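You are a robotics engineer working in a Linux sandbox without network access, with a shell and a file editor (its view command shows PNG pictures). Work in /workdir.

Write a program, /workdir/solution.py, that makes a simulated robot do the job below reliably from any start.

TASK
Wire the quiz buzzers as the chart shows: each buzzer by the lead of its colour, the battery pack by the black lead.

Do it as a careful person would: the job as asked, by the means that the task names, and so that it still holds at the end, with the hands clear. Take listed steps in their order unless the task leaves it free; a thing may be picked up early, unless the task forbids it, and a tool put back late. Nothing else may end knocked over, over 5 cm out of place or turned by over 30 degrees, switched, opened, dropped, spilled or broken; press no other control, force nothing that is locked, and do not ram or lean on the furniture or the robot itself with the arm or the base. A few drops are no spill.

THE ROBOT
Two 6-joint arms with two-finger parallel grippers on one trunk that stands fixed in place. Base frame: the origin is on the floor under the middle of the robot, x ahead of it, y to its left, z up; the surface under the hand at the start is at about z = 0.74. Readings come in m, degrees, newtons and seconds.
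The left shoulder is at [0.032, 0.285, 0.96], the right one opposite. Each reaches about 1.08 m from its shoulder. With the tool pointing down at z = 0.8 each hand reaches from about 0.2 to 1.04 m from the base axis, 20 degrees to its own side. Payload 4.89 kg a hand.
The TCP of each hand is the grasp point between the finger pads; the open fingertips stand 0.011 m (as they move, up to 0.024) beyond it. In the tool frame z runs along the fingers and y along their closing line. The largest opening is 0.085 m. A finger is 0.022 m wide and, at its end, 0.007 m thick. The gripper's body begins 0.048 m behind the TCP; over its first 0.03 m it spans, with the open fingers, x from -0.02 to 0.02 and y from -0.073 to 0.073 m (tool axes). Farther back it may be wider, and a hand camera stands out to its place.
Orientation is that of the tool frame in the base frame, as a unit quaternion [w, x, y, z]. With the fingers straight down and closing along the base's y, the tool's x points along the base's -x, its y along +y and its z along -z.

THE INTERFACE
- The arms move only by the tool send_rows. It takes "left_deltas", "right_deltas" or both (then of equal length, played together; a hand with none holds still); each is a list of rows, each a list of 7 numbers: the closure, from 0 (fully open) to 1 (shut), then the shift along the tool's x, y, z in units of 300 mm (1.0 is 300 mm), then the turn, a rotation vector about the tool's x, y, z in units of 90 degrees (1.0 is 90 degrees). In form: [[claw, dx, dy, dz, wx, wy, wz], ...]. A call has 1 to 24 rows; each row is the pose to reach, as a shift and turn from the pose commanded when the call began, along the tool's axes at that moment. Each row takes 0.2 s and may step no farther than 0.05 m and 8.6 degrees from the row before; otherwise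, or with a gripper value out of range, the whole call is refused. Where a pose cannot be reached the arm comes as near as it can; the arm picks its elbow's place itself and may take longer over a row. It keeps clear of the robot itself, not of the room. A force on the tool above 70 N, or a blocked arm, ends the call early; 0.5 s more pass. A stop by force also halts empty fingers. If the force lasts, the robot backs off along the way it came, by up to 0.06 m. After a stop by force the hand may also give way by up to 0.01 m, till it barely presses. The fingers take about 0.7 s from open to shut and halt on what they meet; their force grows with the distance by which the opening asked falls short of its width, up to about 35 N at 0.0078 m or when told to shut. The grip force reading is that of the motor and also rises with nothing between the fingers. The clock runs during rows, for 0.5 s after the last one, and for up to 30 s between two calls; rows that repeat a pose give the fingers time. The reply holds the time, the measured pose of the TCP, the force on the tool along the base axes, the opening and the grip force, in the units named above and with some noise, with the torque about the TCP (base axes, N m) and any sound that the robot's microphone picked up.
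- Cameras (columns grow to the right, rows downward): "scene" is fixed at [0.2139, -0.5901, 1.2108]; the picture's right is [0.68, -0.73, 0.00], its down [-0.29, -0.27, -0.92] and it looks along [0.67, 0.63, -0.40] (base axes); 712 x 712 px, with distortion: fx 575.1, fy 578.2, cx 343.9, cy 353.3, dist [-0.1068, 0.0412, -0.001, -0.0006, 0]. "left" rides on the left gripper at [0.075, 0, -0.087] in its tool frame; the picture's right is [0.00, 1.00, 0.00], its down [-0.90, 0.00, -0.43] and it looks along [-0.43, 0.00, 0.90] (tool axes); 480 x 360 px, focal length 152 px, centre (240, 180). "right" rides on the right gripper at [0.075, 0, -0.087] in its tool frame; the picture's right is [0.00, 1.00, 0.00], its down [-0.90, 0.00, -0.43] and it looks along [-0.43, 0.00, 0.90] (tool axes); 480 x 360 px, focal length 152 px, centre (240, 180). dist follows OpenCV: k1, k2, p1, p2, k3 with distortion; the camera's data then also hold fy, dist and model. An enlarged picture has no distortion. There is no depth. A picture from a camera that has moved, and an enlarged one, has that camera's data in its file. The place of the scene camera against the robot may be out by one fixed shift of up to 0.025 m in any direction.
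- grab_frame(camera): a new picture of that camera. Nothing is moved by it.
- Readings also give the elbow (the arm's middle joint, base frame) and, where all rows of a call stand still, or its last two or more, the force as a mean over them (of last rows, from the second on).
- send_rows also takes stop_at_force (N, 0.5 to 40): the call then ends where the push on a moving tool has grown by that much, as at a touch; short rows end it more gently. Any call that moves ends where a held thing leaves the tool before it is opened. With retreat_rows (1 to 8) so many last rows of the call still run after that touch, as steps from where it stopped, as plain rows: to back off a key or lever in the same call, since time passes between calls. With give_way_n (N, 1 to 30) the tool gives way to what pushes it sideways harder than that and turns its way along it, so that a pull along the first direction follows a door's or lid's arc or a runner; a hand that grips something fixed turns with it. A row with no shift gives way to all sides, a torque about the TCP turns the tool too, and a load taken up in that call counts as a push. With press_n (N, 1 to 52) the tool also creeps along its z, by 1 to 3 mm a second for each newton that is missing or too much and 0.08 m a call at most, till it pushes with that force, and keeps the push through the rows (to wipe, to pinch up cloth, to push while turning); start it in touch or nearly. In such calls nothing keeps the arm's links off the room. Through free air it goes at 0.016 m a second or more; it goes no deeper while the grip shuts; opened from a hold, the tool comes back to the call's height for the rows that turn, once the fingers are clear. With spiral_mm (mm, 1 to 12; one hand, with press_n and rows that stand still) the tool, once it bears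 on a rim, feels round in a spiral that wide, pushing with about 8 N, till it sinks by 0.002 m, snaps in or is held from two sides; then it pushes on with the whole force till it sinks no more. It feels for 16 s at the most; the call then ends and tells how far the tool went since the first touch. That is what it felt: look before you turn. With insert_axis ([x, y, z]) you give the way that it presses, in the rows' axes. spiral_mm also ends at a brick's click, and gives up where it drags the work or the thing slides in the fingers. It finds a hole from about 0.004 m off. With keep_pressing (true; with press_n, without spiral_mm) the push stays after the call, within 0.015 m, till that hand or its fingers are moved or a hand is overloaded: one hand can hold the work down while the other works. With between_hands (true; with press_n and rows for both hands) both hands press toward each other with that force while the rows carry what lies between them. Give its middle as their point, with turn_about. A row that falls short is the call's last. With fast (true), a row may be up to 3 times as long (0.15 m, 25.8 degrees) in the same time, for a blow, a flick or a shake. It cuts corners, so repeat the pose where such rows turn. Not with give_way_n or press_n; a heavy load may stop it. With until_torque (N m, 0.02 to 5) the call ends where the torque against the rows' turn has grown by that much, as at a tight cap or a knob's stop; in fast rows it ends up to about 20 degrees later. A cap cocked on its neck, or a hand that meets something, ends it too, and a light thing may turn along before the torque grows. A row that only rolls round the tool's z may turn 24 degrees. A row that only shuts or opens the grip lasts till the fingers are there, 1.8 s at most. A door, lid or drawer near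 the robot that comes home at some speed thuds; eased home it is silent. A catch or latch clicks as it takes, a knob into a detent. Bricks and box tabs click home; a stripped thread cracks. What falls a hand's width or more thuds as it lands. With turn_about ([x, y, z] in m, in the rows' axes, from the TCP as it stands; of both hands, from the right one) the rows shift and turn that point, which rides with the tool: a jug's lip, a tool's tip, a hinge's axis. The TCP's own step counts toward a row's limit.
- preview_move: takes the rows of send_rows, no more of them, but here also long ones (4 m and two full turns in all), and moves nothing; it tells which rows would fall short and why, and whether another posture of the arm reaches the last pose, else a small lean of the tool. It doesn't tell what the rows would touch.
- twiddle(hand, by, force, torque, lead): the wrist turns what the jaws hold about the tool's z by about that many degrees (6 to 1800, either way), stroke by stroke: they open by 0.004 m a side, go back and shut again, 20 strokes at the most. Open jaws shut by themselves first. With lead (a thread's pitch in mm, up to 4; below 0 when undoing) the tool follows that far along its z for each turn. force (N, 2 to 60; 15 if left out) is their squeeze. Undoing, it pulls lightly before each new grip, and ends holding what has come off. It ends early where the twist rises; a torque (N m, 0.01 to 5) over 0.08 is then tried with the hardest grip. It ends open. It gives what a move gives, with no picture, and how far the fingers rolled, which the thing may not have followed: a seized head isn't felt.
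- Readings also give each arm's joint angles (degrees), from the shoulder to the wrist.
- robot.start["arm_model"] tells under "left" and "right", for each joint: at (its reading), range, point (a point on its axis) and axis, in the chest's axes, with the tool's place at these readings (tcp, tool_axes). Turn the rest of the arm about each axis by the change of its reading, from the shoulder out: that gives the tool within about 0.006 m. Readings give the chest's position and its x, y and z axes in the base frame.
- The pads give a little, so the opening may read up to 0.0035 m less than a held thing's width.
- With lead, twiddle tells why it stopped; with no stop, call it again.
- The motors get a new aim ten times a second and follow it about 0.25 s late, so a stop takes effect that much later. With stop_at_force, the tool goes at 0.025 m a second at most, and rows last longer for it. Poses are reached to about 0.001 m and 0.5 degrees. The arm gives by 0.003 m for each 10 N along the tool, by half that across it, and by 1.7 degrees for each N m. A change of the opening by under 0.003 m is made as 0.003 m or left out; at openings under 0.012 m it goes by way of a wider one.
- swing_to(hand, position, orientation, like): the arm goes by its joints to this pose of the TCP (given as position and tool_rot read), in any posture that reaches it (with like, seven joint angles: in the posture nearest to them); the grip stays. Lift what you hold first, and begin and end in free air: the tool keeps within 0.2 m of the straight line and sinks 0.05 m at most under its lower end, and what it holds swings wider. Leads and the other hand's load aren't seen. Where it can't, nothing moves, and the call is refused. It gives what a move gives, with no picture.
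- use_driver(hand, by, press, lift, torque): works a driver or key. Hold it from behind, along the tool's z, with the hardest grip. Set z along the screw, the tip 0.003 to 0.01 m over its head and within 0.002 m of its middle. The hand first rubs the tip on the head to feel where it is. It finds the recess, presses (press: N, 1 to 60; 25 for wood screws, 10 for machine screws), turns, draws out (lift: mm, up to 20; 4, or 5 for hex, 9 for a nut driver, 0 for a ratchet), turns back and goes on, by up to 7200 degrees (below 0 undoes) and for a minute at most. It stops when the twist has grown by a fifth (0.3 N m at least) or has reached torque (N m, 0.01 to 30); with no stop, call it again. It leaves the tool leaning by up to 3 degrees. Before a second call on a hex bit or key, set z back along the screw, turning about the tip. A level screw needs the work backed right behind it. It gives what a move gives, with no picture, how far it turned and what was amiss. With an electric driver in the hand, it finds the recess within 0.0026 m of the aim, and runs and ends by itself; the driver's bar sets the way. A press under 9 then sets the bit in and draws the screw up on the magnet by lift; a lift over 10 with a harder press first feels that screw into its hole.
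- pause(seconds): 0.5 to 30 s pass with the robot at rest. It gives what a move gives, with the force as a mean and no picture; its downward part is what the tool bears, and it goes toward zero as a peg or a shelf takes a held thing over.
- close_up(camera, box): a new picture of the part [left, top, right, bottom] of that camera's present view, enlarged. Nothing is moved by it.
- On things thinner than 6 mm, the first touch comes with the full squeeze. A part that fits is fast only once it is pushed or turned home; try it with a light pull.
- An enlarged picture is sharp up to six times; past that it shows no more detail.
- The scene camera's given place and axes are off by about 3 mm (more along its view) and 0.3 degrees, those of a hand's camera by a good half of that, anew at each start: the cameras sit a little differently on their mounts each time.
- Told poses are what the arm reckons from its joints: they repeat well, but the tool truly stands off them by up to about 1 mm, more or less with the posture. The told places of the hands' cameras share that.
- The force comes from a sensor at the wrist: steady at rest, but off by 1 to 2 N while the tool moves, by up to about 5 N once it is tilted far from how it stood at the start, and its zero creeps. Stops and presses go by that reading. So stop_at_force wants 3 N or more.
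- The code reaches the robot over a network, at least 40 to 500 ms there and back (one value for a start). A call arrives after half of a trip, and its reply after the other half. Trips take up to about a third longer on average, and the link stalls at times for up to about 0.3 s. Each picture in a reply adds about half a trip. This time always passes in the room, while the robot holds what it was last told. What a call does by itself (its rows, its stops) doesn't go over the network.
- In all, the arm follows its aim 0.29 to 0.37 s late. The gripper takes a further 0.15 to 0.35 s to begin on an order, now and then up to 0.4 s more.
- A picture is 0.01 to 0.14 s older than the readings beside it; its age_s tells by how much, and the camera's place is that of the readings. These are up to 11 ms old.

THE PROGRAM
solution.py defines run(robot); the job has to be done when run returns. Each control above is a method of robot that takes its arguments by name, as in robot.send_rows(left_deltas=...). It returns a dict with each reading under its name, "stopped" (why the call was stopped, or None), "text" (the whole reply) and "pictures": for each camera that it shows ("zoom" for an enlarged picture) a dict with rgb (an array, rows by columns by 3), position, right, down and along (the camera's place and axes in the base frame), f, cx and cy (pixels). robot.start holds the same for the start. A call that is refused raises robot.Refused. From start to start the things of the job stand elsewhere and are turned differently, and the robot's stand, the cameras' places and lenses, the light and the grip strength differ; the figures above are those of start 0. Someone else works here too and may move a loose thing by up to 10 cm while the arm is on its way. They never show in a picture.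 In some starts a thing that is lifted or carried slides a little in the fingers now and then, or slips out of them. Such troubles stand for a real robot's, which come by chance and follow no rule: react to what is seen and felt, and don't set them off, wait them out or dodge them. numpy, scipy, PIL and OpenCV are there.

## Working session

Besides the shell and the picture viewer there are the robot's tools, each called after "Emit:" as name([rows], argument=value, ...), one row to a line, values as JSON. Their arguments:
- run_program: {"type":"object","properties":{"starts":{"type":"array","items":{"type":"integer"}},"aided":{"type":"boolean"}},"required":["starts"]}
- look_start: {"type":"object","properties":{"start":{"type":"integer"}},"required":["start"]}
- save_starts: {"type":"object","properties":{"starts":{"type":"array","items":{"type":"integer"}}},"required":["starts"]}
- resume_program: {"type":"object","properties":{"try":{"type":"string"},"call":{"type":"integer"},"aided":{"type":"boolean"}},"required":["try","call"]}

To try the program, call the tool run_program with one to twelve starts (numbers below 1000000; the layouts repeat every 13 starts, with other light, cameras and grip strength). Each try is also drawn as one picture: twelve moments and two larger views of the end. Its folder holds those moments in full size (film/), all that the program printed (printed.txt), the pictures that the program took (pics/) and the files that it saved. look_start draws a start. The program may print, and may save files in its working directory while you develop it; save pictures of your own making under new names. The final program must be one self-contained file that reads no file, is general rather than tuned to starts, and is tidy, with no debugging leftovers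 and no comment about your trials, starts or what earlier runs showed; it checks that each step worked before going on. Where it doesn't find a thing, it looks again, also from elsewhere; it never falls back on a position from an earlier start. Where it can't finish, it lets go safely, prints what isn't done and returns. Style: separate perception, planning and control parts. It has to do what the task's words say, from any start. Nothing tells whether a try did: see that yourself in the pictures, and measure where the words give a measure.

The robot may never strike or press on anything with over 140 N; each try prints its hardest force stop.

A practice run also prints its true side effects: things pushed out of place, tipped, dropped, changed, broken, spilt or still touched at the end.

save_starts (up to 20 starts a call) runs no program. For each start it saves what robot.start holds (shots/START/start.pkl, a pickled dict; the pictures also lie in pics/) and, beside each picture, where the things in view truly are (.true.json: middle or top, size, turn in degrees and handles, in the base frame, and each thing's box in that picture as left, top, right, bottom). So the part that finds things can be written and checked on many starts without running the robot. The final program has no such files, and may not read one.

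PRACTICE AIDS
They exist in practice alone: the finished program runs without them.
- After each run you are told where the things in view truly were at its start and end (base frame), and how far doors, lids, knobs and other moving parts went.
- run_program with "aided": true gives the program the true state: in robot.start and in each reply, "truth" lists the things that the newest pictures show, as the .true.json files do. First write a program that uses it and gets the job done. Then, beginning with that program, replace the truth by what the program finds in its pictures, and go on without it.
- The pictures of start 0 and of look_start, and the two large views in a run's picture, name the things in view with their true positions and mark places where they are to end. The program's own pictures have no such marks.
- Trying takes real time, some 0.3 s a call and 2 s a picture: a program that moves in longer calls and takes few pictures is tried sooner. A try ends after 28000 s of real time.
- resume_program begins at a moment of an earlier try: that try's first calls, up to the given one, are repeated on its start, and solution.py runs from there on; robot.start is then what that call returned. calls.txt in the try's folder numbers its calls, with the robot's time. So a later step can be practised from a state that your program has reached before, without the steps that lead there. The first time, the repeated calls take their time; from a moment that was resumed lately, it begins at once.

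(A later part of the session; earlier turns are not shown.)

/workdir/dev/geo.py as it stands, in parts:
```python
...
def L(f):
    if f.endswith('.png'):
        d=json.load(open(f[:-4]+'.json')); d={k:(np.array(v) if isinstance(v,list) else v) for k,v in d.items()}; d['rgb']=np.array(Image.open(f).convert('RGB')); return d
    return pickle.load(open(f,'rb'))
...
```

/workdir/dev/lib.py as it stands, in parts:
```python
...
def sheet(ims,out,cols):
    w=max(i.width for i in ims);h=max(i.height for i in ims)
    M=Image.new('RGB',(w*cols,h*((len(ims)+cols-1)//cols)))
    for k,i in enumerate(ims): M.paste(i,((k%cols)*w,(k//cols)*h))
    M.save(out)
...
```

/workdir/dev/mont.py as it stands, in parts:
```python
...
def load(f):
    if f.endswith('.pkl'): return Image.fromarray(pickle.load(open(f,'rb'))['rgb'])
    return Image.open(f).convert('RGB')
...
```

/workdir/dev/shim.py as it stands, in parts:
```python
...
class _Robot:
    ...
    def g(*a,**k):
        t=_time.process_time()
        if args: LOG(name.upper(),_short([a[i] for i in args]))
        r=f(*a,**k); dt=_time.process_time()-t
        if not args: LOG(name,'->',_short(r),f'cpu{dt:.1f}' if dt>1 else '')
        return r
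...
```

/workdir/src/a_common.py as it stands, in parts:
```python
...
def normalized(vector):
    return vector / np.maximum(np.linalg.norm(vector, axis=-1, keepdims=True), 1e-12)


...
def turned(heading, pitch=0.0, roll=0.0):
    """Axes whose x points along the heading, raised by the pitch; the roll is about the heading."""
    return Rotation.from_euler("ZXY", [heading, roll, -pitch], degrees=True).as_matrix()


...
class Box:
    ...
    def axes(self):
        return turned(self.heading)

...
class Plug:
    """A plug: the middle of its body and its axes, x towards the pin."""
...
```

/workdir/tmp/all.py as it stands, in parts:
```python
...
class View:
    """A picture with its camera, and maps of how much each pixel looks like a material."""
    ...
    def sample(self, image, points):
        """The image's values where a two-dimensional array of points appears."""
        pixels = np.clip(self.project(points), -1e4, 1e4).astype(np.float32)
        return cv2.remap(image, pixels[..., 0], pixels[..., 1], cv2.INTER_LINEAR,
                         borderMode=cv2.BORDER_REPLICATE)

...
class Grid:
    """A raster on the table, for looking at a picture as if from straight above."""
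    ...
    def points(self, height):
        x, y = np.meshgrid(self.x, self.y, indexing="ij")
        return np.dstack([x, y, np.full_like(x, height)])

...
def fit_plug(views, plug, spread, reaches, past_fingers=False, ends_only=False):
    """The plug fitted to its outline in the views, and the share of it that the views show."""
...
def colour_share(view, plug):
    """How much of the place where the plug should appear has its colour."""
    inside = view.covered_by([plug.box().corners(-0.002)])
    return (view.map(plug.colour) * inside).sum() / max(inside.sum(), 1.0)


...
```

```bash
cd /workdir && sed -i 's/s\/  rows\/\/;/s\/ *|* *stops so far: [0-9]*, the hardest at [0-9]* N\/\/; s\/{press_n: 25.0}\/P\/; s\/  rows\/\/;/' dev/lg && sed -i "s/| cut -c1/| sed \"s\/{press_n: 25.0}\/P\/; s\/{press_n: 25.0, spiral_mm: 4.0}\/SP\/; s\/ t[0-9]*\]\/]\/; s\/ (\\\\(left\\\\|right\\\\) hand)\/\/\" | grep -v ' pic z' | cut -c1/" dev/lg && cat dev/lg; echo == 13; dev/lg 010_start13 218 241 150; echo == 18;  dev/lg 010_start18 218 228 150; echo == 19; dev/lg 010_start19 51 69 150; grep -m1 -B3 "hardest at 87" runs/010_start19/log.txt | cut -c1-260
```

```text
#!/bin/sh
awk -v a=$2 -v b=$3 '{n=substr($1,2)+0; if(n>=a&&n<=b) print}' runs/$1/log.txt | sed "s/{'stop_at_force': \([0-9]*\).0}/g\1/; s/the \(right\|left\) tool went since the first touch/went/; s/; the commanded pose.*//; s/stopped in row/stop/; s/the force on the tool changed by as much as was asked/FORCE/; s/it sank and bears again, or is held from two sides/sank/; s/ *|* *stops so far: [0-9]*, the hardest at [0-9]* N//; s/{press_n: 25.0}/P/; s/  rows//; s/'//g" | sed "s/{press_n: 25.0}/P/; s/{press_n: 25.0, spiral_mm: 4.0}/SP/; s/ t[0-9]*]/]/; s/ (\(left\|right\) hand)//" | grep -v ' pic z' | cut -c1-${4:-220}
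== 13
[218]  r 6  [0.8625, -0.3819, 0.8886] F [0.4, 0.9, 0.3] w 0.0851 
[220]  r 4  [0.8624, -0.3016, 0.8888] F [0.3, 0.5, 0.1] w 0.0851 
[221] measure_plug -> blue[ 809.5 -344.8  748. ]h-142.6p-0.0 
[221] choose_grasp -> G[ 816.  -339.8  771.8][-143.   10.    0.]w34 
[221] TAKE (right, blue[ 809.5 -344.8  748. ]h-142.6p-0.0, G[ 816.  -339.8  771.8][-143.   10.    0.]w34)
[222]  r 24  [0.8309, -0.3269, 0.8759] F [-0.2, 0.4, -0.6] w 0.0337 
[223]  r 5 g6 [0.8212, -0.3343, 0.8077] F [0.5, 0.3, -0.5] w 0.0337 
[224] colour_share -> 0.81 
[225]  r 4 g6 [0.8163, -0.3379, 0.7728] F [-0.2, -0.1, -0.1] w 0.0337 
[226]  r 2 g6 [0.8159, -0.3394, 0.7717] F [0.0, 0.3, -0.7] w 0.0337 
[227]  r 3  [0.8162, -0.3393, 0.7718] F [0.3, 0.1, -0.8] w 0.0159 
[228] colour_share -> 0.75 
[228] measure_held -> blue[ 805.  -349.8  743.2]h-142.8p0.2 
[229]  r 8 g12 [0.8233, -0.3337, 0.875] F [-0.2, 0.5, -1.2] w 0.0159 
[230]  r 23 g6 [0.7847, 0.0016, 0.8749] F [0.6, 0.7, 0.5] w 0.0159 
[231]  r 5 g6 [0.7856, 0.0019, 0.8037] F [0.8, 0.7, 1.0] w 0.0159 
[232] colour_share -> 0.75 
[232] measure_held -> blue[805.5   4.  773.5]h0.0p6.9 
[232] revised_hold -> blue[-10.3   2.3  27.5]h-180.0p3.0 
[232] find_socket -> unit socket 3[864.1   3.4 780. ] 
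[233]  r 4 g6 [0.8011, 0.0012, 0.8069] F [0.1, 0.9, 0.0] w 0.0159 
[234]  r 6 SP [0.8196, 0.002, 0.8121] F [-2.3, 0.4, 2.0] w 0.0159 went: [0.0083, 0.0003, 0.0046] | stop 6: sank
[235]  r 12 P [0.8204, 0.0024, 0.8125] F [-25.4, -4.0, 6.2] w 0.0159 
[236]  r 12 P [0.8194, 0.0023, 0.8098] F [-25.6, -3.9, 7.4] w 0.0159 
[237]  r 12 P [0.8223, 0.0027, 0.8118] F [-23.9, -4.5, 1.0] w 0.0159 
[238]  r 12 P [0.8299, 0.0022, 0.8049] F [-24.2, -2.7, 0.7] w 0.0159 
[239]  r 12 P [0.8357, 0.0022, 0.8066] F [-27.1, -3.5, -11.5] w 0.0159 
[239] push_home -> False 
[240]  r 4 g25 [0.8322, 0.0016, 0.8075] F [-9.9, -1.6, -0.3] w 0.0159 stop 2: FORCE
[240] SETBACK the pin is stuck
[240] LAY_DOWN (unit socket 3[868.    2.8 780. ])
[240] resting_pose -> [ 0.7563  0.0008  0.7759 -0.1395  2.9671 -0.    ] 
[241]  r 6 g12 [0.8322, 0.0016, 0.8074] F [-5.6, -2.5, -2.4] w 0.0159 stop 1: FORCE
== 18
[218]  r 6 g6 [0.7777, 0.0023, 0.8004] F [-0.2, 0.1, 1.3] w 0.0158 
[219] colour_share -> 0.70 
[219] measure_held -> blue[798.9   4.  774.5]h-0.2p8.9 
[219] revised_hold -> blue[-10.3   1.9  21.3]h-180.0p1.0 
[219] find_socket -> unit socket 3[863.1   3.5 780. ] 
[220]  r 4 g6 [0.8009, 0.0011, 0.8017] F [0.0, 0.1, 0.2] w 0.0158 
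[221]  r 2 g6 [0.8017, 0.0018, 0.8007] F [-0.4, 0.0, 0.7] w 0.0158 
[222]  r 6 SP [0.8193, 0.0008, 0.8093] F [-3.1, 0.1, 1.8] w 0.0158 went: [0.0079, -0.0017, 0.0085] | stop 6: sank
[223]  r 12 P [0.8198, 0.0012, 0.8095] F [-24.5, -3.5, 7.2] w 0.0158 
[224]  r 12 P [0.8189, 0.0016, 0.807] F [-25.0, -2.3, 7.3] w 0.0158 
[225]  r 12 P [0.822, 0.0014, 0.8093] F [-28.0, -2.5, 2.5] w 0.0158 
[226]  r 12 P [0.8269, 0.0015, 0.802] F [-26.4, -2.7, 0.8] w 0.0158 
[227]  r 12 P [0.8324, 0.0014, 0.8038] F [-24.3, -1.5, -12.8] w 0.0158 
[227] push_home -> False 
[228]  r 4 g25 [0.8314, 0.0011, 0.8037] F [-3.9, -0.5, -1.2] w 0.0158 stop 2: FORCE
[228] SETBACK the pin is stuck
[228] LAY_DOWN (unit socket 3[863.    1.3 780. ])
[228] resting_pose -> [ 0.7523  0.0394  0.7701  0.0056  0.9514 -0.    ] 
== 19
[51] colour_share -> 0.93 
[52]  r 4 g6 [0.9248, -0.2386, 0.7681] F [-0.1, -0.2, 0.4] w 0.0344 
[53]  r 2 g6 [0.925, -0.2376, 0.7658] F [0.1, -0.3, 0.0] w 0.0344 
[54]  r 3  [0.9251, -0.2378, 0.7658] F [0.2, -0.1, 0.3] w 0.016 
[55] colour_share -> 0.91 
[55] measure_held -> green[ 907.5 -244.4  739.9]h-164.6p1.5 
[56]  r 7 g12 [0.9278, -0.2374, 0.8743] F [0.2, -0.3, -0.5] w 0.016 
[57]  r 24 g6 [0.7951, 0.0296, 0.8746] F [-0.2, -0.6, -0.1] w 0.016 
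[58]  r 6 g6 [0.7787, 0.0843, 0.8748] F [0.1, -0.7, 0.1] w 0.016 
[59]  r 6 g6 [0.7791, 0.0842, 0.7976] F [0.1, -0.3, 0.2] w 0.016 
[60] colour_share -> 0.89 
[60] measure_held -> green[795.6  88.  771.7]h0.2p0.1 
[60] revised_hold -> green[-8.3 -1.8 18.6]h-180.0p3.0 
[60] find_socket -> unit socket 1[858.7  87.8 780. ] 
[61]  r 3 g6 [0.7972, 0.0854, 0.7977] F [-0.2, 0.0, -0.3] w 0.016 
[62]  r 2 g6 [0.7992, 0.086, 0.7988] F [-0.5, 0.0, -0.4] w 0.016 
[63]  r 6 SP [0.8381, 0.0862, 0.7981] F [-2.0, -1.4, -1.3] w 0.016 went: [0.018, -0.0004, 0.0005] | stop 6: sank
[64]  r 12 P [0.8388, 0.0864, 0.7981] F [-25.1, -6.6, 3.0] w 0.016 
[65]  r 12 P [0.8385, 0.0867, 0.7969] F [-25.5, -4.6, 6.2] w 0.016 
[66]  r 12 P [0.84, 0.0866, 0.798] F [-20.9, -4.8, 0.3] w 0.016 
[67]  r 12 P [0.8385, 0.0866, 0.7963] F [-25.7, -5.0, 6.8] w 0.016 
[68]  r 12 P [0.8415, 0.0865, 0.7977] F [-19.9, -2.9, -1.1] w 0.016 
[68] push_home -> False 
[69]  r 4 g25 [0.8351, 0.086, 0.7982] F [-13.7, -4.9, 0.0] w 0.016 stop 2: FORCE
[69] SETBACK the pin is stuck
[69] LAY_DOWN (unit socket 1[864.4  89.5 780. ])
[69] resting_pose -> [ 0.7552  0.0913  0.7671 -0.0114  3.      0.    ] 
[211 t454]   rows l 12 {'press_n': 25.0} [0.8378, -0.0424, 0.803] F [-25.7, 5.5, 4.1] w 0.016 
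[212 t457]   rows l 12 {'press_n': 25.0} [0.838, -0.0429, 0.8046] F [-23.9, 8.7, -2.3] w 0.016 
[213 t460]   rows l 12 {'press_n': 25.0} [0.8369, -0.0423, 0.8026] F [-26.4, 3.8, 6.0] w 0.016 
[214 t462]   rows l 12 {'press_n': 25.0} [0.8381, -0.0432, 0.8055] F [-9.9, 5.6, 2.5] w 0.016 stops so far: 1, the hardest at 87 N | stopped in row 5 (left hand): the force on the tool passed its limit at 87 N (the readings are from after the stop); the comman
```

```bash
cd /workdir && cat > dev/ins.py <<'E'
import sys,re,glob; sys.path.insert(0,'/workdir/dev')
from lib import *
def parse(s):
    m=re.search(r'(\w+)\[(.*?)\]h(.*?)p([-\d.]+)',s)
    return (m.group(1),np.array(m.group(2).split(),float),float(m.group(3)),float(m.group(4))) if m else None
def true_plug(p,col,c):
    t=min([t for t in p['truth'] if t['name']==col+' plug'],key=lambda t:np.linalg.norm(np.array(t['centre'])*1000-c))
    return t
for D in sys.argv[1:]:
    lines=open(f'runs/{D}/log.txt').read().splitlines(); print('==',D)
    for k,l in enumerate(lines):
        if 'measure_held' not in l: continue
        n=int(l[1:].split()[0]); m=parse(l); p=L(f'runs/{D}/z{n:03d}.pkl')
        rows=[x for x in lines[:k] if ' rows ' in x][-1]; tcp=np.array(eval(re.search(r'(\[[^\[]*\]) F',rows).group(1)))*1000
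        lined='revised_hold' in lines[k+1]
        col=m[0] if m else parse([x for x in lines[:k] if 'TAKE' in x][-1])[0]
        t=true_plug(p,col,tcp); tilt=t['tilt']-90; hd=m[2] if m else 0
        tc=np.array(t['centre'])*1000-(10 if col!='black' else 0)*turned(hd,tilt)[:,0]
        e=np.round((m[1]-tc)@turned(hd),1) if m else None
        if not lined:
            tk=parse([x for x in lines[:k] if 'TAKE' in x][-1])
            print(f'{n} {col} grasp: 2view z{tk[1][2]:.0f} p{tk[3]:.0f} true z{tc[2]:.1f} p{tilt:.0f} dz_tcp {tc[2]-tcp[2]:.1f} | meas err {e} p{m[3] if m else 0:.0f}')
        else:
            h=parse(lines[k+1]); out=[]
            for x in lines[k+1:]:
                if 'push_home' in x or 'SETBACK' in x: break
                if 'press_n' in x:
                    w=re.search(r'first touch: (\[.*?\])',x); out.append((str([round(1000*v,1) for v in eval(w.group(1))]) if w else 'P')+('!' if 'snap' in x else ''))
            print(f'   {n} line: true z{tc[2]:.1f} p{tilt:.0f} dz_tcp {tc[2]-tcp[2]:.1f} | meas err {e} p{m[3] if m else 0:.0f} |',''.join(out))
E
python3 - <<'E'
import pickle
p=pickle.load(open('/workdir/runs/010_start3/z058.pkl','rb')) if 0 else None
import glob
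f=sorted(glob.glob('/workdir/runs/010_start3/z05*.pkl'))[-1]; p=pickle.load(open(f,'rb')); print([t for t in p['truth'] if 'plug' in t['name']][:1])
E
python3 dev/ins.py 010_start3 010_start18 010_start17 2>&1 | cut -c1-150
```

```text
[{'name': 'black plug', 'centre': [0.84, 0.493, 0.748], 'size': [0.016, 0.016, 0.05], 'yaw': 76.0, 'tilt': 90, 'foot_top_z': [0.74, 0.756]}]
== 010_start3
51 yellow grasp: 2view z748 p0 true z748.8 p1 dz_tcp -22.5 | meas err [-0.9 -1.3 -1.1] p1
   56 line: true z779.8 p1 dz_tcp -23.5 | meas err [ 1.2 -2.8 -1.2] p1 | [9.8, -0.1, 0.6]PP!
101 yellow grasp: 2view z748 p-0 true z748.0 p0 dz_tcp -20.4 | meas err [ 2.2  1.7 -0.2] p-0
   106 line: true z780.0 p0 dz_tcp -20.8 | meas err [ 3.9  1.1 -2.6] p-0 | [7.5, -0.3, 0.8]PP!
128 green grasp: 2view z748 p-0 true z748.0 p0 dz_tcp -22.3 | meas err [ 1.7  0.4 -1.7] p-0
   133 line: true z779.8 p1 dz_tcp -22.6 | meas err [ 4.6 -3.1 -2.5] p2 | [11.9, 0.3, 0.4]PP!
164 green grasp: 2view z748 p-0 true z748.0 p0 dz_tcp -22.7 | meas err [ 5.1 -1.1 -2.8] p1
   169 line: true z779.5 p3 dz_tcp -23.4 | meas err [ 4.3 -2.7 -3.5] p3 | [7.4, -0.3, 0.7]PP!
190 red grasp: 2view z748 p-0 true z748.0 p0 dz_tcp -18.9 | meas err [ 4.8 -1.3 -3.5] p-0
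   195 line: true z780.0 p0 dz_tcp -18.3 | meas err [ 3.6  1.2 -4.3] p0 | [19.2, -0.3, 0.7]!
213 red grasp: 2view z748 p-0 true z748.0 p0 dz_tcp -20.0 | meas err [ 3.1  2.2 -0.6] p0
   218 line: true z780.0 p0 dz_tcp -20.1 | meas err [ 4.3  1.3 -3.2] p1 | [8.8, -0.1, 0.9]PP!
244 blue grasp: 2view z748 p-0 true z748.0 p0 dz_tcp -19.5 | meas err [ 3.1  0.9 -3.1] p1
   249 line: true z778.2 p-1 dz_tcp -19.8 | meas err [ 5.9 -2.3 -4. ] p1 | [6.1, 0.5, 0.7]PP!
269 blue grasp: 2view z748 p-0 true z748.0 p0 dz_tcp -20.1 | meas err [ 6.6  0.7 -4.8] p1
   274 line: true z780.0 p0 dz_tcp -19.8 | meas err [ 5.  -3.2 -4.2] p0 | [8.8, -0.1, 0.6]PP!
333 black grasp: 2view z748 p0 true z748.0 p0 dz_tcp -19.6 | meas err [ 4.8 -0.1 -3.2] p0
   337 line: true z780.0 p0 dz_tcp -19.4 | meas err [-1.8 -0.3  1.4] p0 | [8.4, 0.0, 1.5]!
395 black grasp: 2view z750 p-13 true z752.0 p-15 dz_tcp -15.0 | meas err [ 4.5  0.2 -5.4] p-12
   400 line: true z781.0 p-3 dz_tcp -14.0 | meas err [ 5.1 -1.2 -3.8] p-0 | [8.2, -0.2, 0.6]!
== 010_start18
55 green grasp: 2view z748 p0 true z747.8 p1 dz_tcp -20.1 | meas err [ 2.9 -1.4 -3.2] p6
   60 line: true z780.8 p1 dz_tcp -19.0 | meas err [ 7.7  1.2 -5.9] p2 | [8.5, 0.8, 0.7]PP!
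89 green grasp: 2view z748 p-0 true z748.0 p0 dz_tcp -20.0 | meas err [ 4.3  1.5 -5.8] p1
   94 line: true z779.0 p0 dz_tcp -20.4 | meas err [ 8.9  1.4 -5.7] p0 | [8.9, 0.3, 0.8]P!
126 yellow grasp: 2view z748 p0 true z748.0 p0 dz_tcp -22.2 | meas err [ 5.6 -1.4 -6. ] p0
   131 line: true z781.0 p0 dz_tcp -21.7 | meas err [ 5.   1.9 -4.2] p8 | [0.2, -0.7, -0.1]
   136 line: true z777.6 p-9 dz_tcp -23.8 | meas err [ 4.9  1.5 -4.6] p-9 | [20.6, -0.1, 8.0]P!
168 yellow grasp: 2view z748 p0 true z748.0 p0 dz_tcp -23.8 | meas err [ 2.5 -1.1 -2. ] p0
   172 line: true z780.0 p0 dz_tcp -23.0 | meas err [ 5.2  1.8 -5. ] p-0 | [8.4, 0.6, 0.7]PP!
214 blue grasp: 2view z748 p0 true z748.0 p0 dz_tcp -20.0 | meas err [ 5.8 -0.3 -6.7] p2
   219 line: true z781.0 p0 dz_tcp -19.4 | meas err [ 7.9  2.  -6.5] p9 | [7.9, -1.7, 8.5]PPPPP
248 blue grasp: 2view z777 p6 true z781.2 p-1 dz_tcp -9.3 | meas err [ 0.1  0.3 -0.7] p-1
268 blue grasp: 2view z778 p5 true z780.2 p-1 dz_tcp -11.8 | meas err [ 1.  -0.4 -0.3] p-1
292 blue grasp: 2view z778 p5 true z780.2 p-1 dz_tcp -10.7 | meas err [ 1.  -0.3 -0.1] p-1
311 red grasp: 2view z748 p0 true z748.0 p0 dz_tcp -18.7 | meas err [-0.9 -0.3  1.2] p0
   316 line: true z779.0 p0 dz_tcp -19.0 | meas err [ 0.8 -0.8 -0.7] p1 | [20.1, 0.2, 0.2]!
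333 red grasp: 2view z751 p-1 true z748.0 p0 dz_tcp -19.3 | meas err [ 2.7 -0.2  2.2] p-6
   338 line: true z776.8 p1 dz_tcp -19.2 | meas err [ 4.3 -0.2  2.8] p-0 | [31.3, 0.2, 3.7]!
373 black grasp: 2view z748 p-0 true z748.0 p0 dz_tcp -22.4 | meas err None p0
   378 line: true z781.0 p0 dz_tcp -21.9 | meas err [-1.7 -0.3  1.3] p-0 | [3.8, -0.7, 0.7]P!
406 black grasp: 2view z751 p-9 true z748.0 p0 dz_tcp -19.2 | meas err [-5.4 -0.6  9. ] p-10
   411 line: true z778.0 p10 dz_tcp -18.6 | meas err [-2.1 -1.9  3.2] p0 | [12.1, -0.9, -2.4]!
452 blue grasp: 2view z776 p6 true z780.2 p-1 dz_tcp -10.1 | meas err [ 1.2 -0.4 -0.4] p-1
472 blue grasp: 2view z776 p6 true z780.2 p-1 dz_tcp -10.2 | meas err [ 0.3 -0.2 -0.1] p-1
496 blue grasp: 2view z778 p11 true z780.2 p-1 dz_tcp -10.4 | meas err [ 0.5 -0.4  0.1] p1
516 blue grasp: 2view z776 p7 true z780.2 p-1 dz_tcp -9.1 | meas err [-0.3 -0.6 -0.6] p7
562 blue grasp: 2view z777 p7 true z780.2 p-1 dz_tcp -8.9 | meas err [-0.3 -0.3 -0.8] p10
582 blue grasp: 2view z777 p6 true z780.2 p-1 dz_tcp -10.0 | meas err [ 0.2 -0.4  0.1] p-0
606 blue grasp: 2view z776 p7 true z780.2 p-1 dz_tcp -9.3 | meas err [ 0.2 -0.2 -1. ] p9
626 blue grasp: 2view z777 p8 true z780.2 p-1 dz_tcp -9.5 | meas err [-0.4 -0.4 -0.5] p1
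== 010_start17
53 green grasp: 2view z748 p-0 true z748.0 p0 dz_tcp -18.4 | meas err [ 1.4  2.5 -2.3] p1
   58 line: true z780.0 p0 dz_tcp -17.5 | meas err [ 4.  -0.8 -2.6] p-0 | [20.5, -0.4, 0.3]!
74 green grasp: 2view z748 p-0 true z748.0 p0 dz_tcp -20.2 | meas err [ 3.4  1.3 -2.1] p0
   79 line: true z780.0 p0 dz_tcp -20.7 | meas err [ 4.  -0.5 -2.3] p-0 | [19.4, 0.1, 0.2]!
104 yellow grasp: 2view z748 p-0 true z748.0 p0 dz_tcp -23.7 | meas err [ 2.5  0.5 -3.8] p-0
   109 line: true z780.0 p0 dz_tcp -24.9 | meas err [ 0.  -2.   0.9] p0 | [30.8, -0.7, 1.1]!
128 yellow grasp: 2view z751 p2 true z747.8 p1 dz_tcp -19.3 | meas err [ 11.7   1.8 -15.4] p6
207 blue grasp: 2view z748 p-0 true z748.0 p0 dz_tcp -24.3 | meas err [ 1.4  2.6 -2.3] p1
   212 line: true z780.0 p0 dz_tcp -24.3 | meas err [ 3.8 -0.6 -2.4] p1 | [8.3, 0.5, 0.9]PP!
241 blue grasp: 2view z748 p-0 true z748.0 p0 dz_tcp -20.1 | meas err [ 3.9  2.3 -3.1] p1
   246 line: true z780.0 p0 dz_tcp -20.2 | meas err [ 4.4 -0.3 -2.6] p0 | [9.4, 0.6, 0.8]P!
306 red grasp: 2view z748 p0 true z748.0 p0 dz_tcp -24.5 | meas err [ 0.6 -1.2 -1.1] p1
   310 line: true z781.0 p0 dz_tcp -24.0 | meas err [ 0.7 -1.2 -0.9] p0 | [10.0, -0.2, 0.2]PP!
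351 red grasp: 2view z748 p-0 true z749.7 p2 dz_tcp -17.8 | meas err [ 2.5  2.1 -1.6] p3
   355 line: true z781.7 p2 dz_tcp -17.5 | meas err [ 2.8 -1.  -1.3] p3 | [9.7, 0.4, -0.2]P!
414 black grasp: 2view z748 p0 true z748.0 p0 dz_tcp -21.8 | meas err [-10.8  -0.2   8.7] p0
   418 line: true z781.0 p0 dz_tcp -21.2 | meas err [-1.   1.5  0.5] p-0 | [0.0, 0.9, -0.4]PPPPP
   429 line: true z789.0 p2 dz_tcp -21.2 | meas err [ 2.7  1.7 -2.1] p2 | [11.2, 2.1, -1.1]!
```

```bash
cd /workdir && cat > dev/ev.py <<'E'
import sys,re,glob; sys.path.insert(0,'/workdir/dev')
from lib import *
# ev.py pattern out runs... : last picture before each matching line, with the rows before it
pat,out=sys.argv[1:3]; ims=[]
for D in sys.argv[3:]:
    lines=open(f'runs/{D}/log.txt').read().splitlines(); last=None
    for k,l in enumerate(lines):
        if re.search(pat,l):
            n=int(l[1:].split()[0]); pic=[x for x in lines[:k] if ' pic z' in x][-1].split()[-1]
            tk=[x for x in lines[:k] if 'TAKE' in x or 'DRAW_OUT' in x][-1]; rows=[x for x in lines[:k] if ' rows ' in x]
            r=rows[-2] if 'FORCE' in rows[-2].replace('force on the tool changed','FORCE') else rows[-1]
            print(D[4:],n,re.sub(r' +',' ',tk.split('] ',1)[1])[5:],'|',re.search(r'\[0\..*?w [\d.]+',r).group(0),'STOP' if 'stopped' in r else '')
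            im=Image.fromarray(L(f'runs/{D}/{pic}.pkl')['rgb']).resize((320,240)); ImageDraw.Draw(im).text((2,2),f'{D[4:]} {n}',fill=(255,0,255)); ims.append(im)
sheet(ims,out,4)
E
python3 dev/ev.py "came down|been moved" tmp/a.png 010_start3 010_start13 010_start17 010_start18 010_start19
```

```text
start3 149 (right, green[ 818.2 -231.1 748. ]h-86.2p-0.0, G[ 820.3 -223. 769.7][-86. 10. -7.]w34) | [0.8293, -0.2207, 0.7782] F [-0.3, -0.2, 2.3] w 0.0335 STOP
start3 304 (left, black[807.1 355.9 748. ]h165.5p0.0, G[814.4 354. 768. ][166. 10. 0.]w34) | [0.8199, 0.3517, 0.8026] F [-0.5, -0.3, 0.6] w 0.034 
start13 130 OUT (yellow) | [0.8221, -0.1274, 0.768] F [-0.6, 0.4, 1.4] w 0.0178 STOP
start13 365 (left, red[809.5 392.3 748. ]h130.3p0.0, G[816.6 388. 769.7][130. 10. 7.]w34) | [0.8275, 0.3879, 0.7813] F [-0.8, 0.8, -0.6] w 0.034 STOP
start17 264 (left, red[803.8 126. 748. ]h172.7p0.0, G[811.9 119.1 771.5][173. -5. -14.]w34) | [0.8102, 0.1136, 0.7951] F [-4.8, 0.8, 0.4] w 0.034 STOP
start17 278 (left, red[803.7 126.1 748. ]h172.7p0.0, G[811.8 119.2 771.5][173. -5. -14.]w34) | [0.8099, 0.1148, 0.7896] F [-3.0, 0.2, 2.0] w 0.0343 STOP
start17 334 (right, red[630. -19.8 748. ]h-68.4p-0.0, G[627.2 -12.8 768. ][-68. 10. 0.]w34) | [0.6359, -0.0122, 0.7685] F [1.0, -0.1, 0.5] w 0.034 
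start17 372 (left, black[867.6 397.9 748. ]h-172.5p-0.0, G[875.1 398.3 768. ][179. 10. 0.]w34) | [0.8811, 0.3974, 0.8015] F [-0.6, 0.7, 0.6] w 0.0335 
start17 385 (left, black[867.4 399.5 748. ]h-172.0p-0.0, G[874.9 400. 768. ][179. 10. 0.]w34) | [0.8806, 0.3997, 0.8017] F [-0.7, 1.0, 0.8] w 0.0335 
start17 574 (left, yellow[814.3 56.5 752.4]h-116.7p-0.8, G[811.6 63.3 774.3][-117. 2. 14.]w23) | [0.8074, 0.0666, 0.7982] F [-2.8, 0.9, 3.6] w 0.0227 STOP
start17 586 (left, yellow[793. 63.9 751.7]h-119.9p-2.4, G[794.2 71.1 773.2][-120. 8. 7.]w34) | [0.7952, 0.0733, 0.7859] F [-0.1, 0.5, 3.5] w 0.034 STOP
start17 602 (left, yellow[792.9 62.3 753.3]h-119.1p4.5, G[793.9 69.3 773.2][-119. 7. 7.]w34) | [0.7931, 0.0705, 0.7825] F [-0.3, 0.6, 3.3] w 0.0343 STOP
start18 110 (right, yellow[804.5 -65. 748. ]h170.9p0.0, G[813.4 -66.4 767. ][171. 3. 0.]w34) | [0.8213, -0.0657, 0.769] F [-0.1, 0.1, 0.8] w 0.0338 
start18 152 (right, yellow[758.3 -37.6 748. ]h104.7p0.0, G[760.3 -45.5 771.8][105. 10. 0.]w34) | [0.7677, -0.0471, 0.7792] F [0.2, 0.2, 1.5] w 0.0346 STOP
start18 194 (right, blue[ 729.7 -366.7 748. ]h175.4p0.0, G[ 737.2 -366.7 768. ][-176. 10. 0.]w34) | [0.7459, -0.367, 0.7663] F [0.2, 0.0, 1.1] w 0.0338 
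start19 235 (right, yellow[888.4 -67.9 825.1]h-30.9p2.7, G[877.7 -65.6 838.6][-30. -2. 14.]w34) | [0.877, -0.0656, 0.8469] F [0.3, -1.4, 1.5] w 0.0336 STOP
start19 425 OUT (yellow) | [0.821, -0.092, 0.7677] F [0.7, -0.5, 2.4] w 0.0176 STOP
start19 427 OUT (yellow) | [0.8208, -0.0921, 0.8743] F [0.8, -0.6, 0.1] w 0.0256 
start19 675 (left, black[ 530.8 -322.6 748. ]h90.0p0.0, G[ 530.8 -327.8 770.8][90. 3. 0.]w34) | [0.5315, -0.3299, 0.8042] F [-0.5, 0.7, 0.6] w 0.034 
```

View /workdir/tmp/a.png

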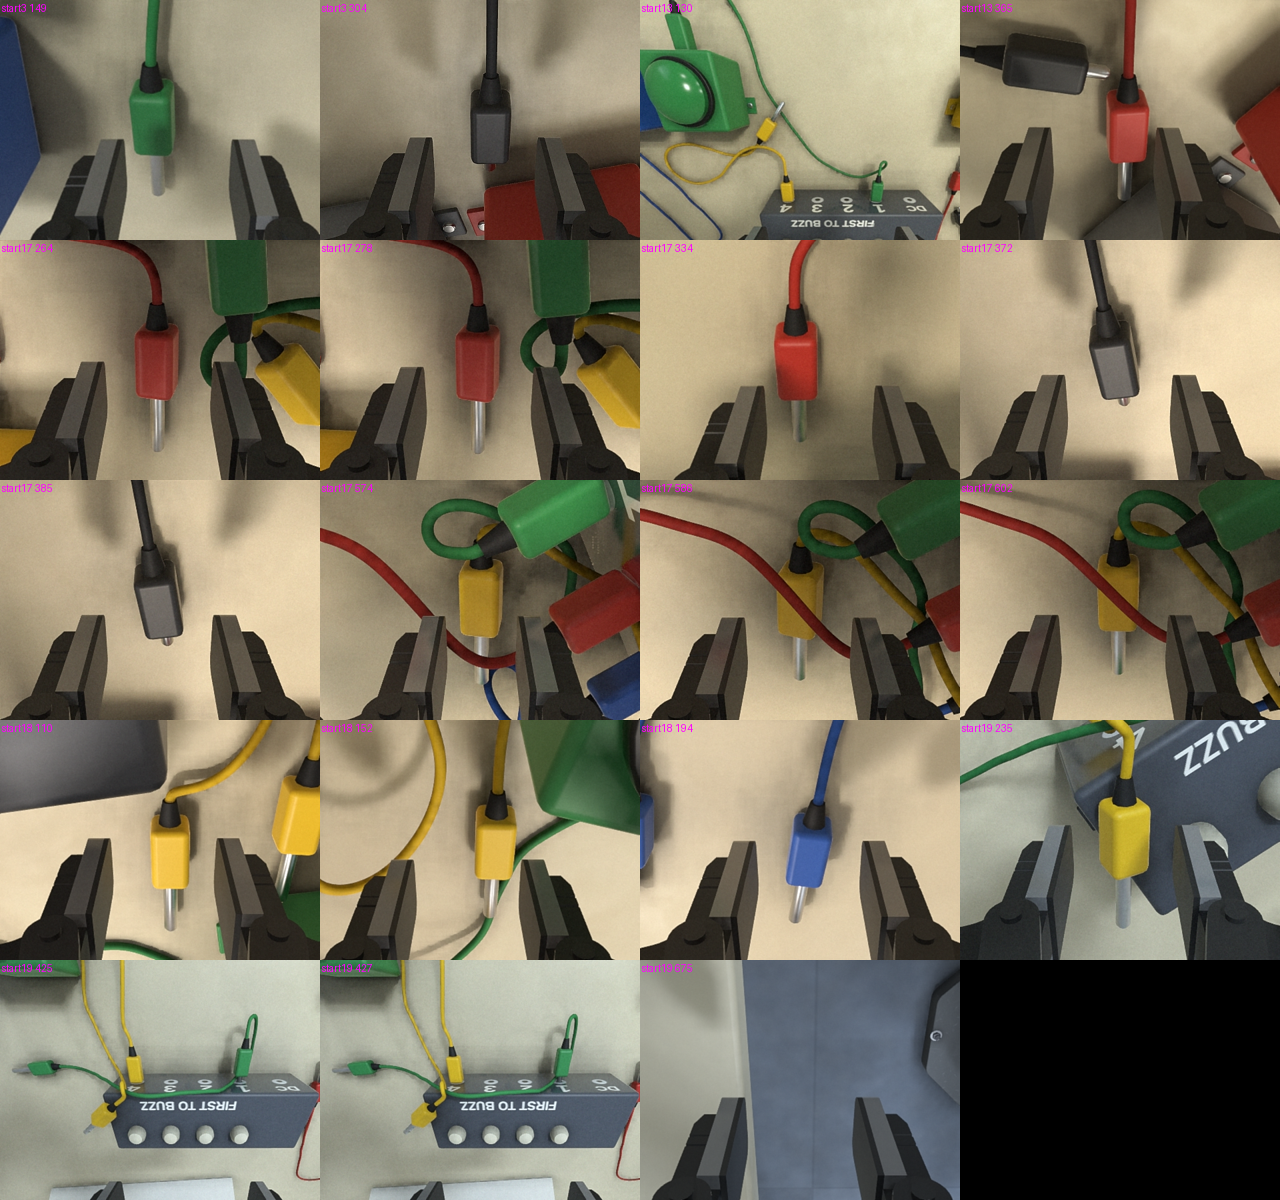

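```bash
cd /workdir && python3 - <<'E'
import sys,re,glob; sys.path.insert(0,'/workdir/dev')
from lib import *
ims=[]
for D,ns in (('010_start18',(131,219,55,60,333,406,373)),('010_start13',(232,)),('010_start17',(414,418,128)),('010_start3',(169,))):
    for n in ns:
        im=Image.fromarray(L(f'runs/{D}/z{n:03d}.pkl')['rgb']).crop((90,0,390,360)).resize((250,300)); ImageDraw.Draw(im).text((2,2),f'{D[4:]} {n}',fill=(255,0,255)); ims.append(im)
sheet(ims,'tmp/a.png',6)
E
ls runs/010_start3/film | tail -3
```

```text
09_851s.png
10_997s.png
11_1123s.png
```

View /workdir/tmp/a.png

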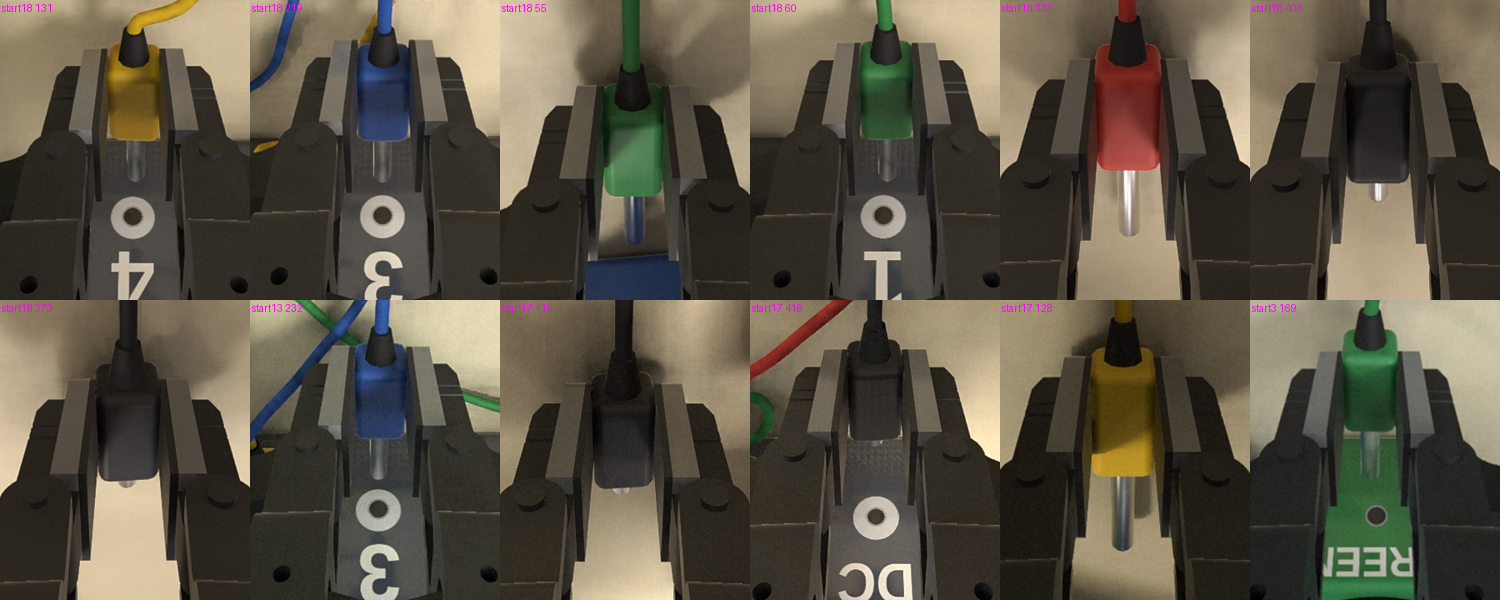

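```bash
cd /workdir && python3 dev/ins.py 010_start13 010_start19 2>&1 | grep -B1 line | grep -v '^--' | cut -c1-125 | sed 's/ | meas err/ e/'; grep -c thud runs/010_*/log.txt; grep -h "heard" runs/010_*/log.txt | grep -o "heard: [a-z ]*" | sort | uniq -c
```

```text
54 green grasp: 2view z748 p-0 true z748.0 p0 dz_tcp -22.8 e [ 4.6  1.8 -7.2] p1
   59 line: true z780.0 p0 dz_tcp -22.9 e [ 7.9  3.2 -6.3] p1 | [9.0, -0.2, 0.6]P!
77 green grasp: 2view z748 p-0 true z749.3 p-2 dz_tcp -18.9 e [ 4.5  3.4 -5.3] p0
   82 line: true z780.3 p-2 dz_tcp -19.2 e [ 7.4  1.3 -5.9] p0 | [9.8, -0.1, -1.2]PP!
105 yellow grasp: 2view z748 p0 true z748.0 p0 dz_tcp -23.0 e [-3.  -0.7  0.7] p-1
   110 line: true z780.0 p0 dz_tcp -23.9 e [ 4.1  0.6 -3.9] p0 | [12.9, 0.0, -1.4]PP!
228 blue grasp: 2view z748 p-0 true z748.0 p0 dz_tcp -23.8 e [ 3.1  2.5 -4.8] p0
   232 line: true z780.2 p-1 dz_tcp -23.5 e [ 8.5  2.  -6.7] p7 | [8.3, 0.3, 4.6]PPPPP
343 red grasp: 2view z748 p-0 true z748.0 p0 dz_tcp -21.7 e [ 3.4  0.1 -2.2] p1
   348 line: true z780.0 p0 dz_tcp -21.6 e [ 5.6  0.6 -4.3] p2 | [9.1, -0.5, 1.0]PP!
380 red grasp: 2view z748 p0 true z748.0 p0 dz_tcp -20.6 e [ 3.8 -0.  -2.1] p-0
   385 line: true z779.8 p1 dz_tcp -20.1 e [ 7.4  0.5 -4.5] p0 | [14.6, 0.1, 0.7]PP!
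426 black grasp: 2view z748 p-0 true z748.0 p0 dz_tcp -23.3 e [-12.5   2.9  13.2] p-0
   431 line: true z780.0 p0 dz_tcp -24.6 e [ 0.2 -0.5  0.6] p0 | [0.2, -1.0, 0.4]PPPPP
459 black grasp: 2view z748 p-0 true z748.0 p0 dz_tcp -20.1 e [-1.4 -0.7  1.8] p-0
   463 line: true z781.0 p0 dz_tcp -19.5 e [-1.6 -0.5  1.8] p-0 | [8.0, -0.3, 1.2]!
492 black grasp: 2view z748 p0 true z748.0 p0 dz_tcp -19.8 e [-13.4  -0.3  10. ] p-0
   497 line: true z781.0 p0 dz_tcp -19.5 e [ 4.3 -2.2 -3. ] p-0 | [0.0, -0.7, -0.5]PPPPP
55 green grasp: 2view z748 p-0 true z747.8 p1 dz_tcp -18.0 e [ 7.   2.3 -7.9] p2
   60 line: true z780.0 p0 dz_tcp -17.6 e [ 5.6  0.  -8.3] p0 | [18.0, -0.4, 0.5]PPPPP
202 yellow grasp: 2view z753 p-5 true z748.0 p0 dz_tcp -23.6 e [3.1 1.4 1. ] p-5
   206 line: true z775.1 p5 dz_tcp -23.0 e [1.2 0.7 0.8] p6 | [17.5, -4.0, 6.4]PPPPP
260 yellow grasp: 2view z748 p-0 true z748.0 p0 dz_tcp -20.6 e [ 6.2 -2.  -8.1] p1
   264 line: true z780.0 p0 dz_tcp -20.1 e [ 4.4 -1.4 -7.5] p1 | [8.6, 0.6, 0.9]PP!
441 blue grasp: 2view z748 p0 true z748.0 p0 dz_tcp -19.3 e [ 5.2  2.8 -7.6] p0
   446 line: true z780.0 p0 dz_tcp -19.4 e None p0 | [19.9, 3.6, 1.3]PP!
476 blue grasp: 2view z748 p-0 true z748.0 p0 dz_tcp -20.5 e [ 8.1 -1.1 -8.4] p1
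   481 line: true z781.0 p0 dz_tcp -20.5 e [ 5.6 -1.4 -8.3] p-0 | [8.1, 0.5, 0.9]PP!
503 red grasp: 2view z748 p-0 true z748.0 p0 dz_tcp -22.7 e [1.  1.8 2.8] p1
   508 line: true z780.0 p0 dz_tcp -23.3 e [2.  0.3 0.3] p2 | [14.4, -0.1, 0.3]PP!
533 red grasp: 2view z748 p0 true z748.0 p0 dz_tcp -20.6 e [-0.8  0.6  2.6] p0
   538 line: true z780.0 p0 dz_tcp -20.4 e [ 3.6  0.2 -0.1] p2 | [19.2, -0.4, 0.7]!
557 black grasp: 2view z751 p-3 true z748.0 p0 dz_tcp -19.9 e [ 0.5 -0.5  3.4] p-3
   562 line: true z777.0 p3 dz_tcp -19.6 e [-7.1 -0.2  7.9] p-0 | 
579 black grasp: 2view z748 p-0 true z749.0 p0 dz_tcp -19.1 e [-14.6   0.3  13.2] p-0
   583 line: true z780.0 p1 dz_tcp -19.5 e [-2.3  0.2  4.2] p0 | [-0.2, -0.7, -0.1]PPPPP
   594 line: true z790.0 p2 dz_tcp -19.0 e [13.5 -2.8 -7.9] p2 | [0.0, -1.2, 0.3]PPPPP
622 black grasp: 2view z751 p-4 true z748.0 p0 dz_tcp -23.4 e [-5.9 -1.1  8.6] p-4
   626 line: true z776.0 p3 dz_tcp -23.5 e [-0.5 -0.9  3.7] p-0 | [9.5, -0.3, 2.6]!
runs/010_start13/log.txt:0
runs/010_start17/log.txt:0
runs/010_start18/log.txt:0
runs/010_start19/log.txt:0
runs/010_start3/log.txt:0
     15 heard: snap
     23 heard: snap 
```

```bash
cd /workdir && python3 - <<'E'
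import sys,re,glob; sys.path.insert(0,'/workdir/dev')
from lib import *
ims=[]
for s in range(13):
    import pickle
    st=pickle.load(open(f'shots/{s}/start.pkl','rb'))
    v=View(st['pictures']['left']); g=Grid(np.array([0.75,0.1]),(0.45,0.6),0.004)
    im=v.sample(np.asarray(st['pictures']['left']['rgb']),g.points(0.74))[::-1,::-1]
    im=Image.fromarray(np.ascontiguousarray(im)); d=ImageDraw.Draw(im)
    y=(1.2-0.55)/0.004; d.line((0,y,20,y),fill=(255,0,255)); d.line((280,y,300,y),fill=(255,0,255)); d.text((2,2),str(s),fill=(255,0,255)); ims.append(im.crop((0,80,300,225)))
sheet(ims,'tmp/a.png',5)
E
```

```text
(no output)
```

View /workdir/tmp/a.png

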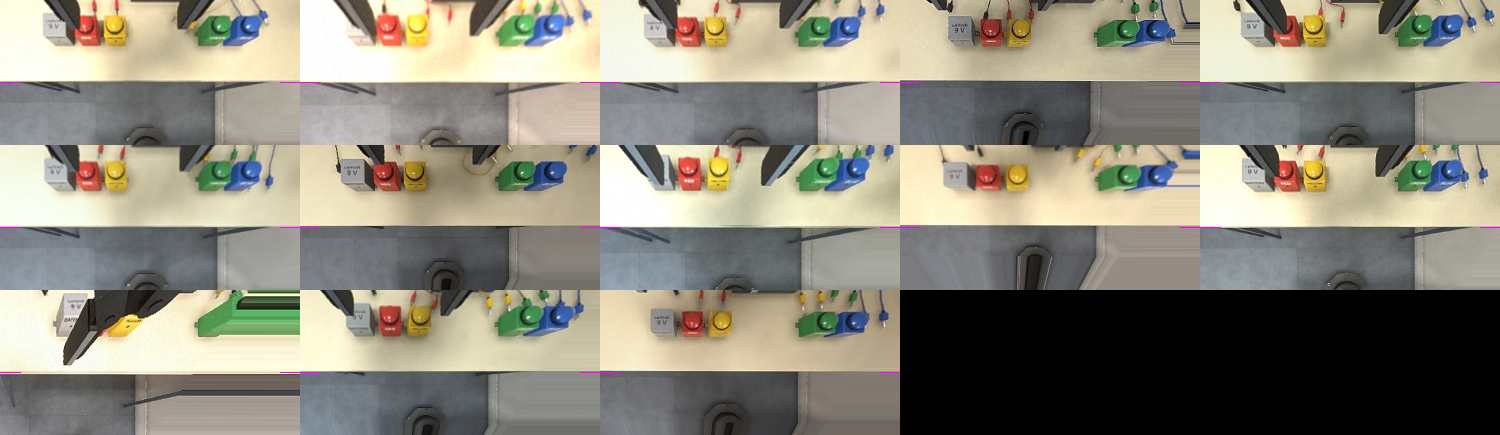

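```bash
cd /workdir && cat > tmp/t4.py <<'E'
import sys,re,glob; sys.path.insert(0,'/workdir/dev')
from lib import *
def parse(s):
    m=re.search(r'(\w+)\[(.*?)\]h(.*?)p([-\d.]+)',s)
    return (m.group(1),np.array(m.group(2).split(),float)/1000,float(m.group(3)),float(m.group(4))) if m else None
def mh(view,plug):
    plug,_=fit_plug([view],plug,[0.008,0,0,0,0,0],[0.009,0.005],True,ends_only=True)
    plug,support=fit_plug([view],plug,[0.003,0.003,0,0,0,0],[0.004,0.002,0.0015,0.001],True)
    return plug,support
for s in (3,13,17,18,19):
    D=f'runs/010_start{s}/'; tcs={f.split('_')[-1][0]:View(L(f)).table_colour for f in glob.glob(D+'g*.pkl')}
    lines=open(D+'log.txt').read().splitlines(); out=[]; ref=None
    for k,l in enumerate(lines):
        if 'measure_held' not in l: continue
        n=int(l[1:].split()[0]); p=L(f'{D}z{n:03d}.pkl'); side=[x for x in lines[:k] if ' rows ' in x][-1].split(' rows ')[1][0]
        v=View(p,tcs[side]); lined='revised_hold' in lines[k+1]
        if not lined:
            tk=parse([x for x in lines[:k] if 'TAKE' in x][-1]); g=Plug(tk[0],tk[1],turned(tk[2],tk[3]))
            # snap heading and y to the camera's axes
            y=v.axes[0]; x=normalized(g.axes[:,0]-(g.axes[:,0]@y)*y); y=y*np.sign(y@g.axes[:,1]); g=replace(g,axes=np.c_[x,y,np.cross(x,y)]); g.centre=g.centre-((g.centre-v.eye)@y)*y
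            loc=((g.centre-v.eye)@v.axes.T,v.axes@g.axes,g.colour); r,su=mh(v,g); ref=((r.centre-g.centre)@g.axes*1000,su,colour_share(v,r))
        else:
            g=Plug(loc[2],v.eye+loc[0]@v.axes,v.axes.T@loc[1]); r,su=mh(v,g); d=(r.centre-g.centre)@g.axes*1000
            out.append(f'{g.colour[:3]}{side} x{ref[0][0]:.1f} dx{d[0]-ref[0][0]:.1f} y{ref[0][1]:.1f},{d[1]:.1f} s{ref[1]:.1f},{su:.1f}')
    print(s,' | '.join(out))
E
python3 tmp/t4.py
```

```text
3 yelr x1.4 dx-0.5 y-1.2,-1.0 s0.6,0.8 | yell x3.3 dx0.2 y1.7,1.6 s0.7,0.8 | grer x0.8 dx-0.3 y-1.1,-1.1 s0.9,0.9 | grer x-0.6 dx-0.6 y-1.1,-1.0 s0.9,0.9 | redl x2.3 dx-0.2 y1.8,1.5 s0.5,0.9 | redl x3.2 dx-0.2 y1.6,1.6 s0.6,0.8 | blur x0.3 dx-0.0 y-1.1,-0.9 s0.8,0.9 | blur x-0.9 dx0.4 y-0.9,-1.1 s0.7,0.9 | blal x-0.5 dx-0.2 y0.2,0.2 s0.3,0.3 | blal x3.5 dx0.2 y-0.4,-0.2 s0.4,0.3
13 grer x0.5 dx-0.2 y0.8,0.7 s0.6,0.5 | grer x1.4 dx1.6 y1.5,1.1 s0.7,0.6 | yelr x-1.7 dx-0.2 y1.0,1.3 s0.4,0.7 | blur x0.5 dx-0.0 y1.2,1.4 s0.5,0.5 | redl x2.4 dx-0.2 y0.2,-0.1 s0.7,0.9 | redl x2.6 dx0.8 y0.1,0.1 s0.8,0.7 | blal x2.9 dx-0.9 y1.3,-0.2 s0.3,0.4 | blal x-0.1 dx-0.1 y0.6,-0.2 s0.3,0.3 | blal x2.1 dx0.5 y-1.4,1.5 s0.4,0.4
17 grer x-0.7 dx-0.2 y0.3,0.3 s0.8,0.9 | grer x0.3 dx0.2 y0.4,0.3 s0.9,0.9 | yelr x-0.5 dx-0.7 y0.3,0.3 s0.3,0.8 | blur x-0.6 dx-0.1 y0.4,0.4 s0.9,0.9 | blur x-0.3 dx0.3 y0.4,0.4 s0.9,0.9 | redl x0.6 dx0.2 y-0.4,-0.2 s0.8,0.8 | redr x2.3 dx-0.0 y0.4,0.4 s0.8,0.8 | blal x0.8 dx-0.2 y-0.4,-0.0 s0.6,0.2 | blal x0.8 dx-0.6 y-0.4,0.5 s0.6,0.2
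18 grer x1.6 dx-0.3 y0.6,0.7 s0.7,0.5 | grer x0.3 dx2.0 y0.2,0.5 s0.5,0.5 | yelr x1.4 dx-0.2 y-0.1,0.9 s0.5,0.7 | yelr x1.4 dx-0.6 y-0.1,0.6 s0.5,0.7 | yelr x1.2 dx-0.3 y0.3,0.7 s0.5,0.7 | blur x2.9 dx-0.0 y0.0,0.7 s0.5,0.6 | redl x-1.2 dx-0.1 y-0.1,-0.0 s0.8,0.9 | redl x1.9 dx-1.5 y-0.2,0.1 s0.7,0.7 | blal x-1.1 dx-0.3 y-0.3,-0.2 s0.1,0.5 | blal x-1.5 dx-0.1 y-0.4,-0.0 s0.4,0.1
19 grer x-2.3 dx-0.1 y-0.1,-0.2 s0.6,0.4 | yell x-2.1 dx-0.1 y0.6,1.0 s0.7,0.7 | yelr x-4.2 dx0.2 y0.1,0.2 s0.2,0.3 | blur x-2.7 dx-0.2 y0.6,-0.0 s0.5,0.2 | blur x-3.1 dx0.1 y-0.0,-0.1 s0.3,0.3 | redl x4.5 dx-0.3 y1.0,1.0 s0.6,0.9 | redl x5.4 dx-2.1 y0.9,1.0 s0.7,0.6 | blal x1.9 dx-0.3 y-0.7,0.3 s0.3,0.4 | blal x4.7 dx-0.2 y-1.1,0.6 s0.3,0.1 | blal x4.7 dx-0.2 y-1.1,-1.0 s0.3,0.3 | blal x1.0 dx-0.2 y-0.6,-0.6 s0.3,0.3
```

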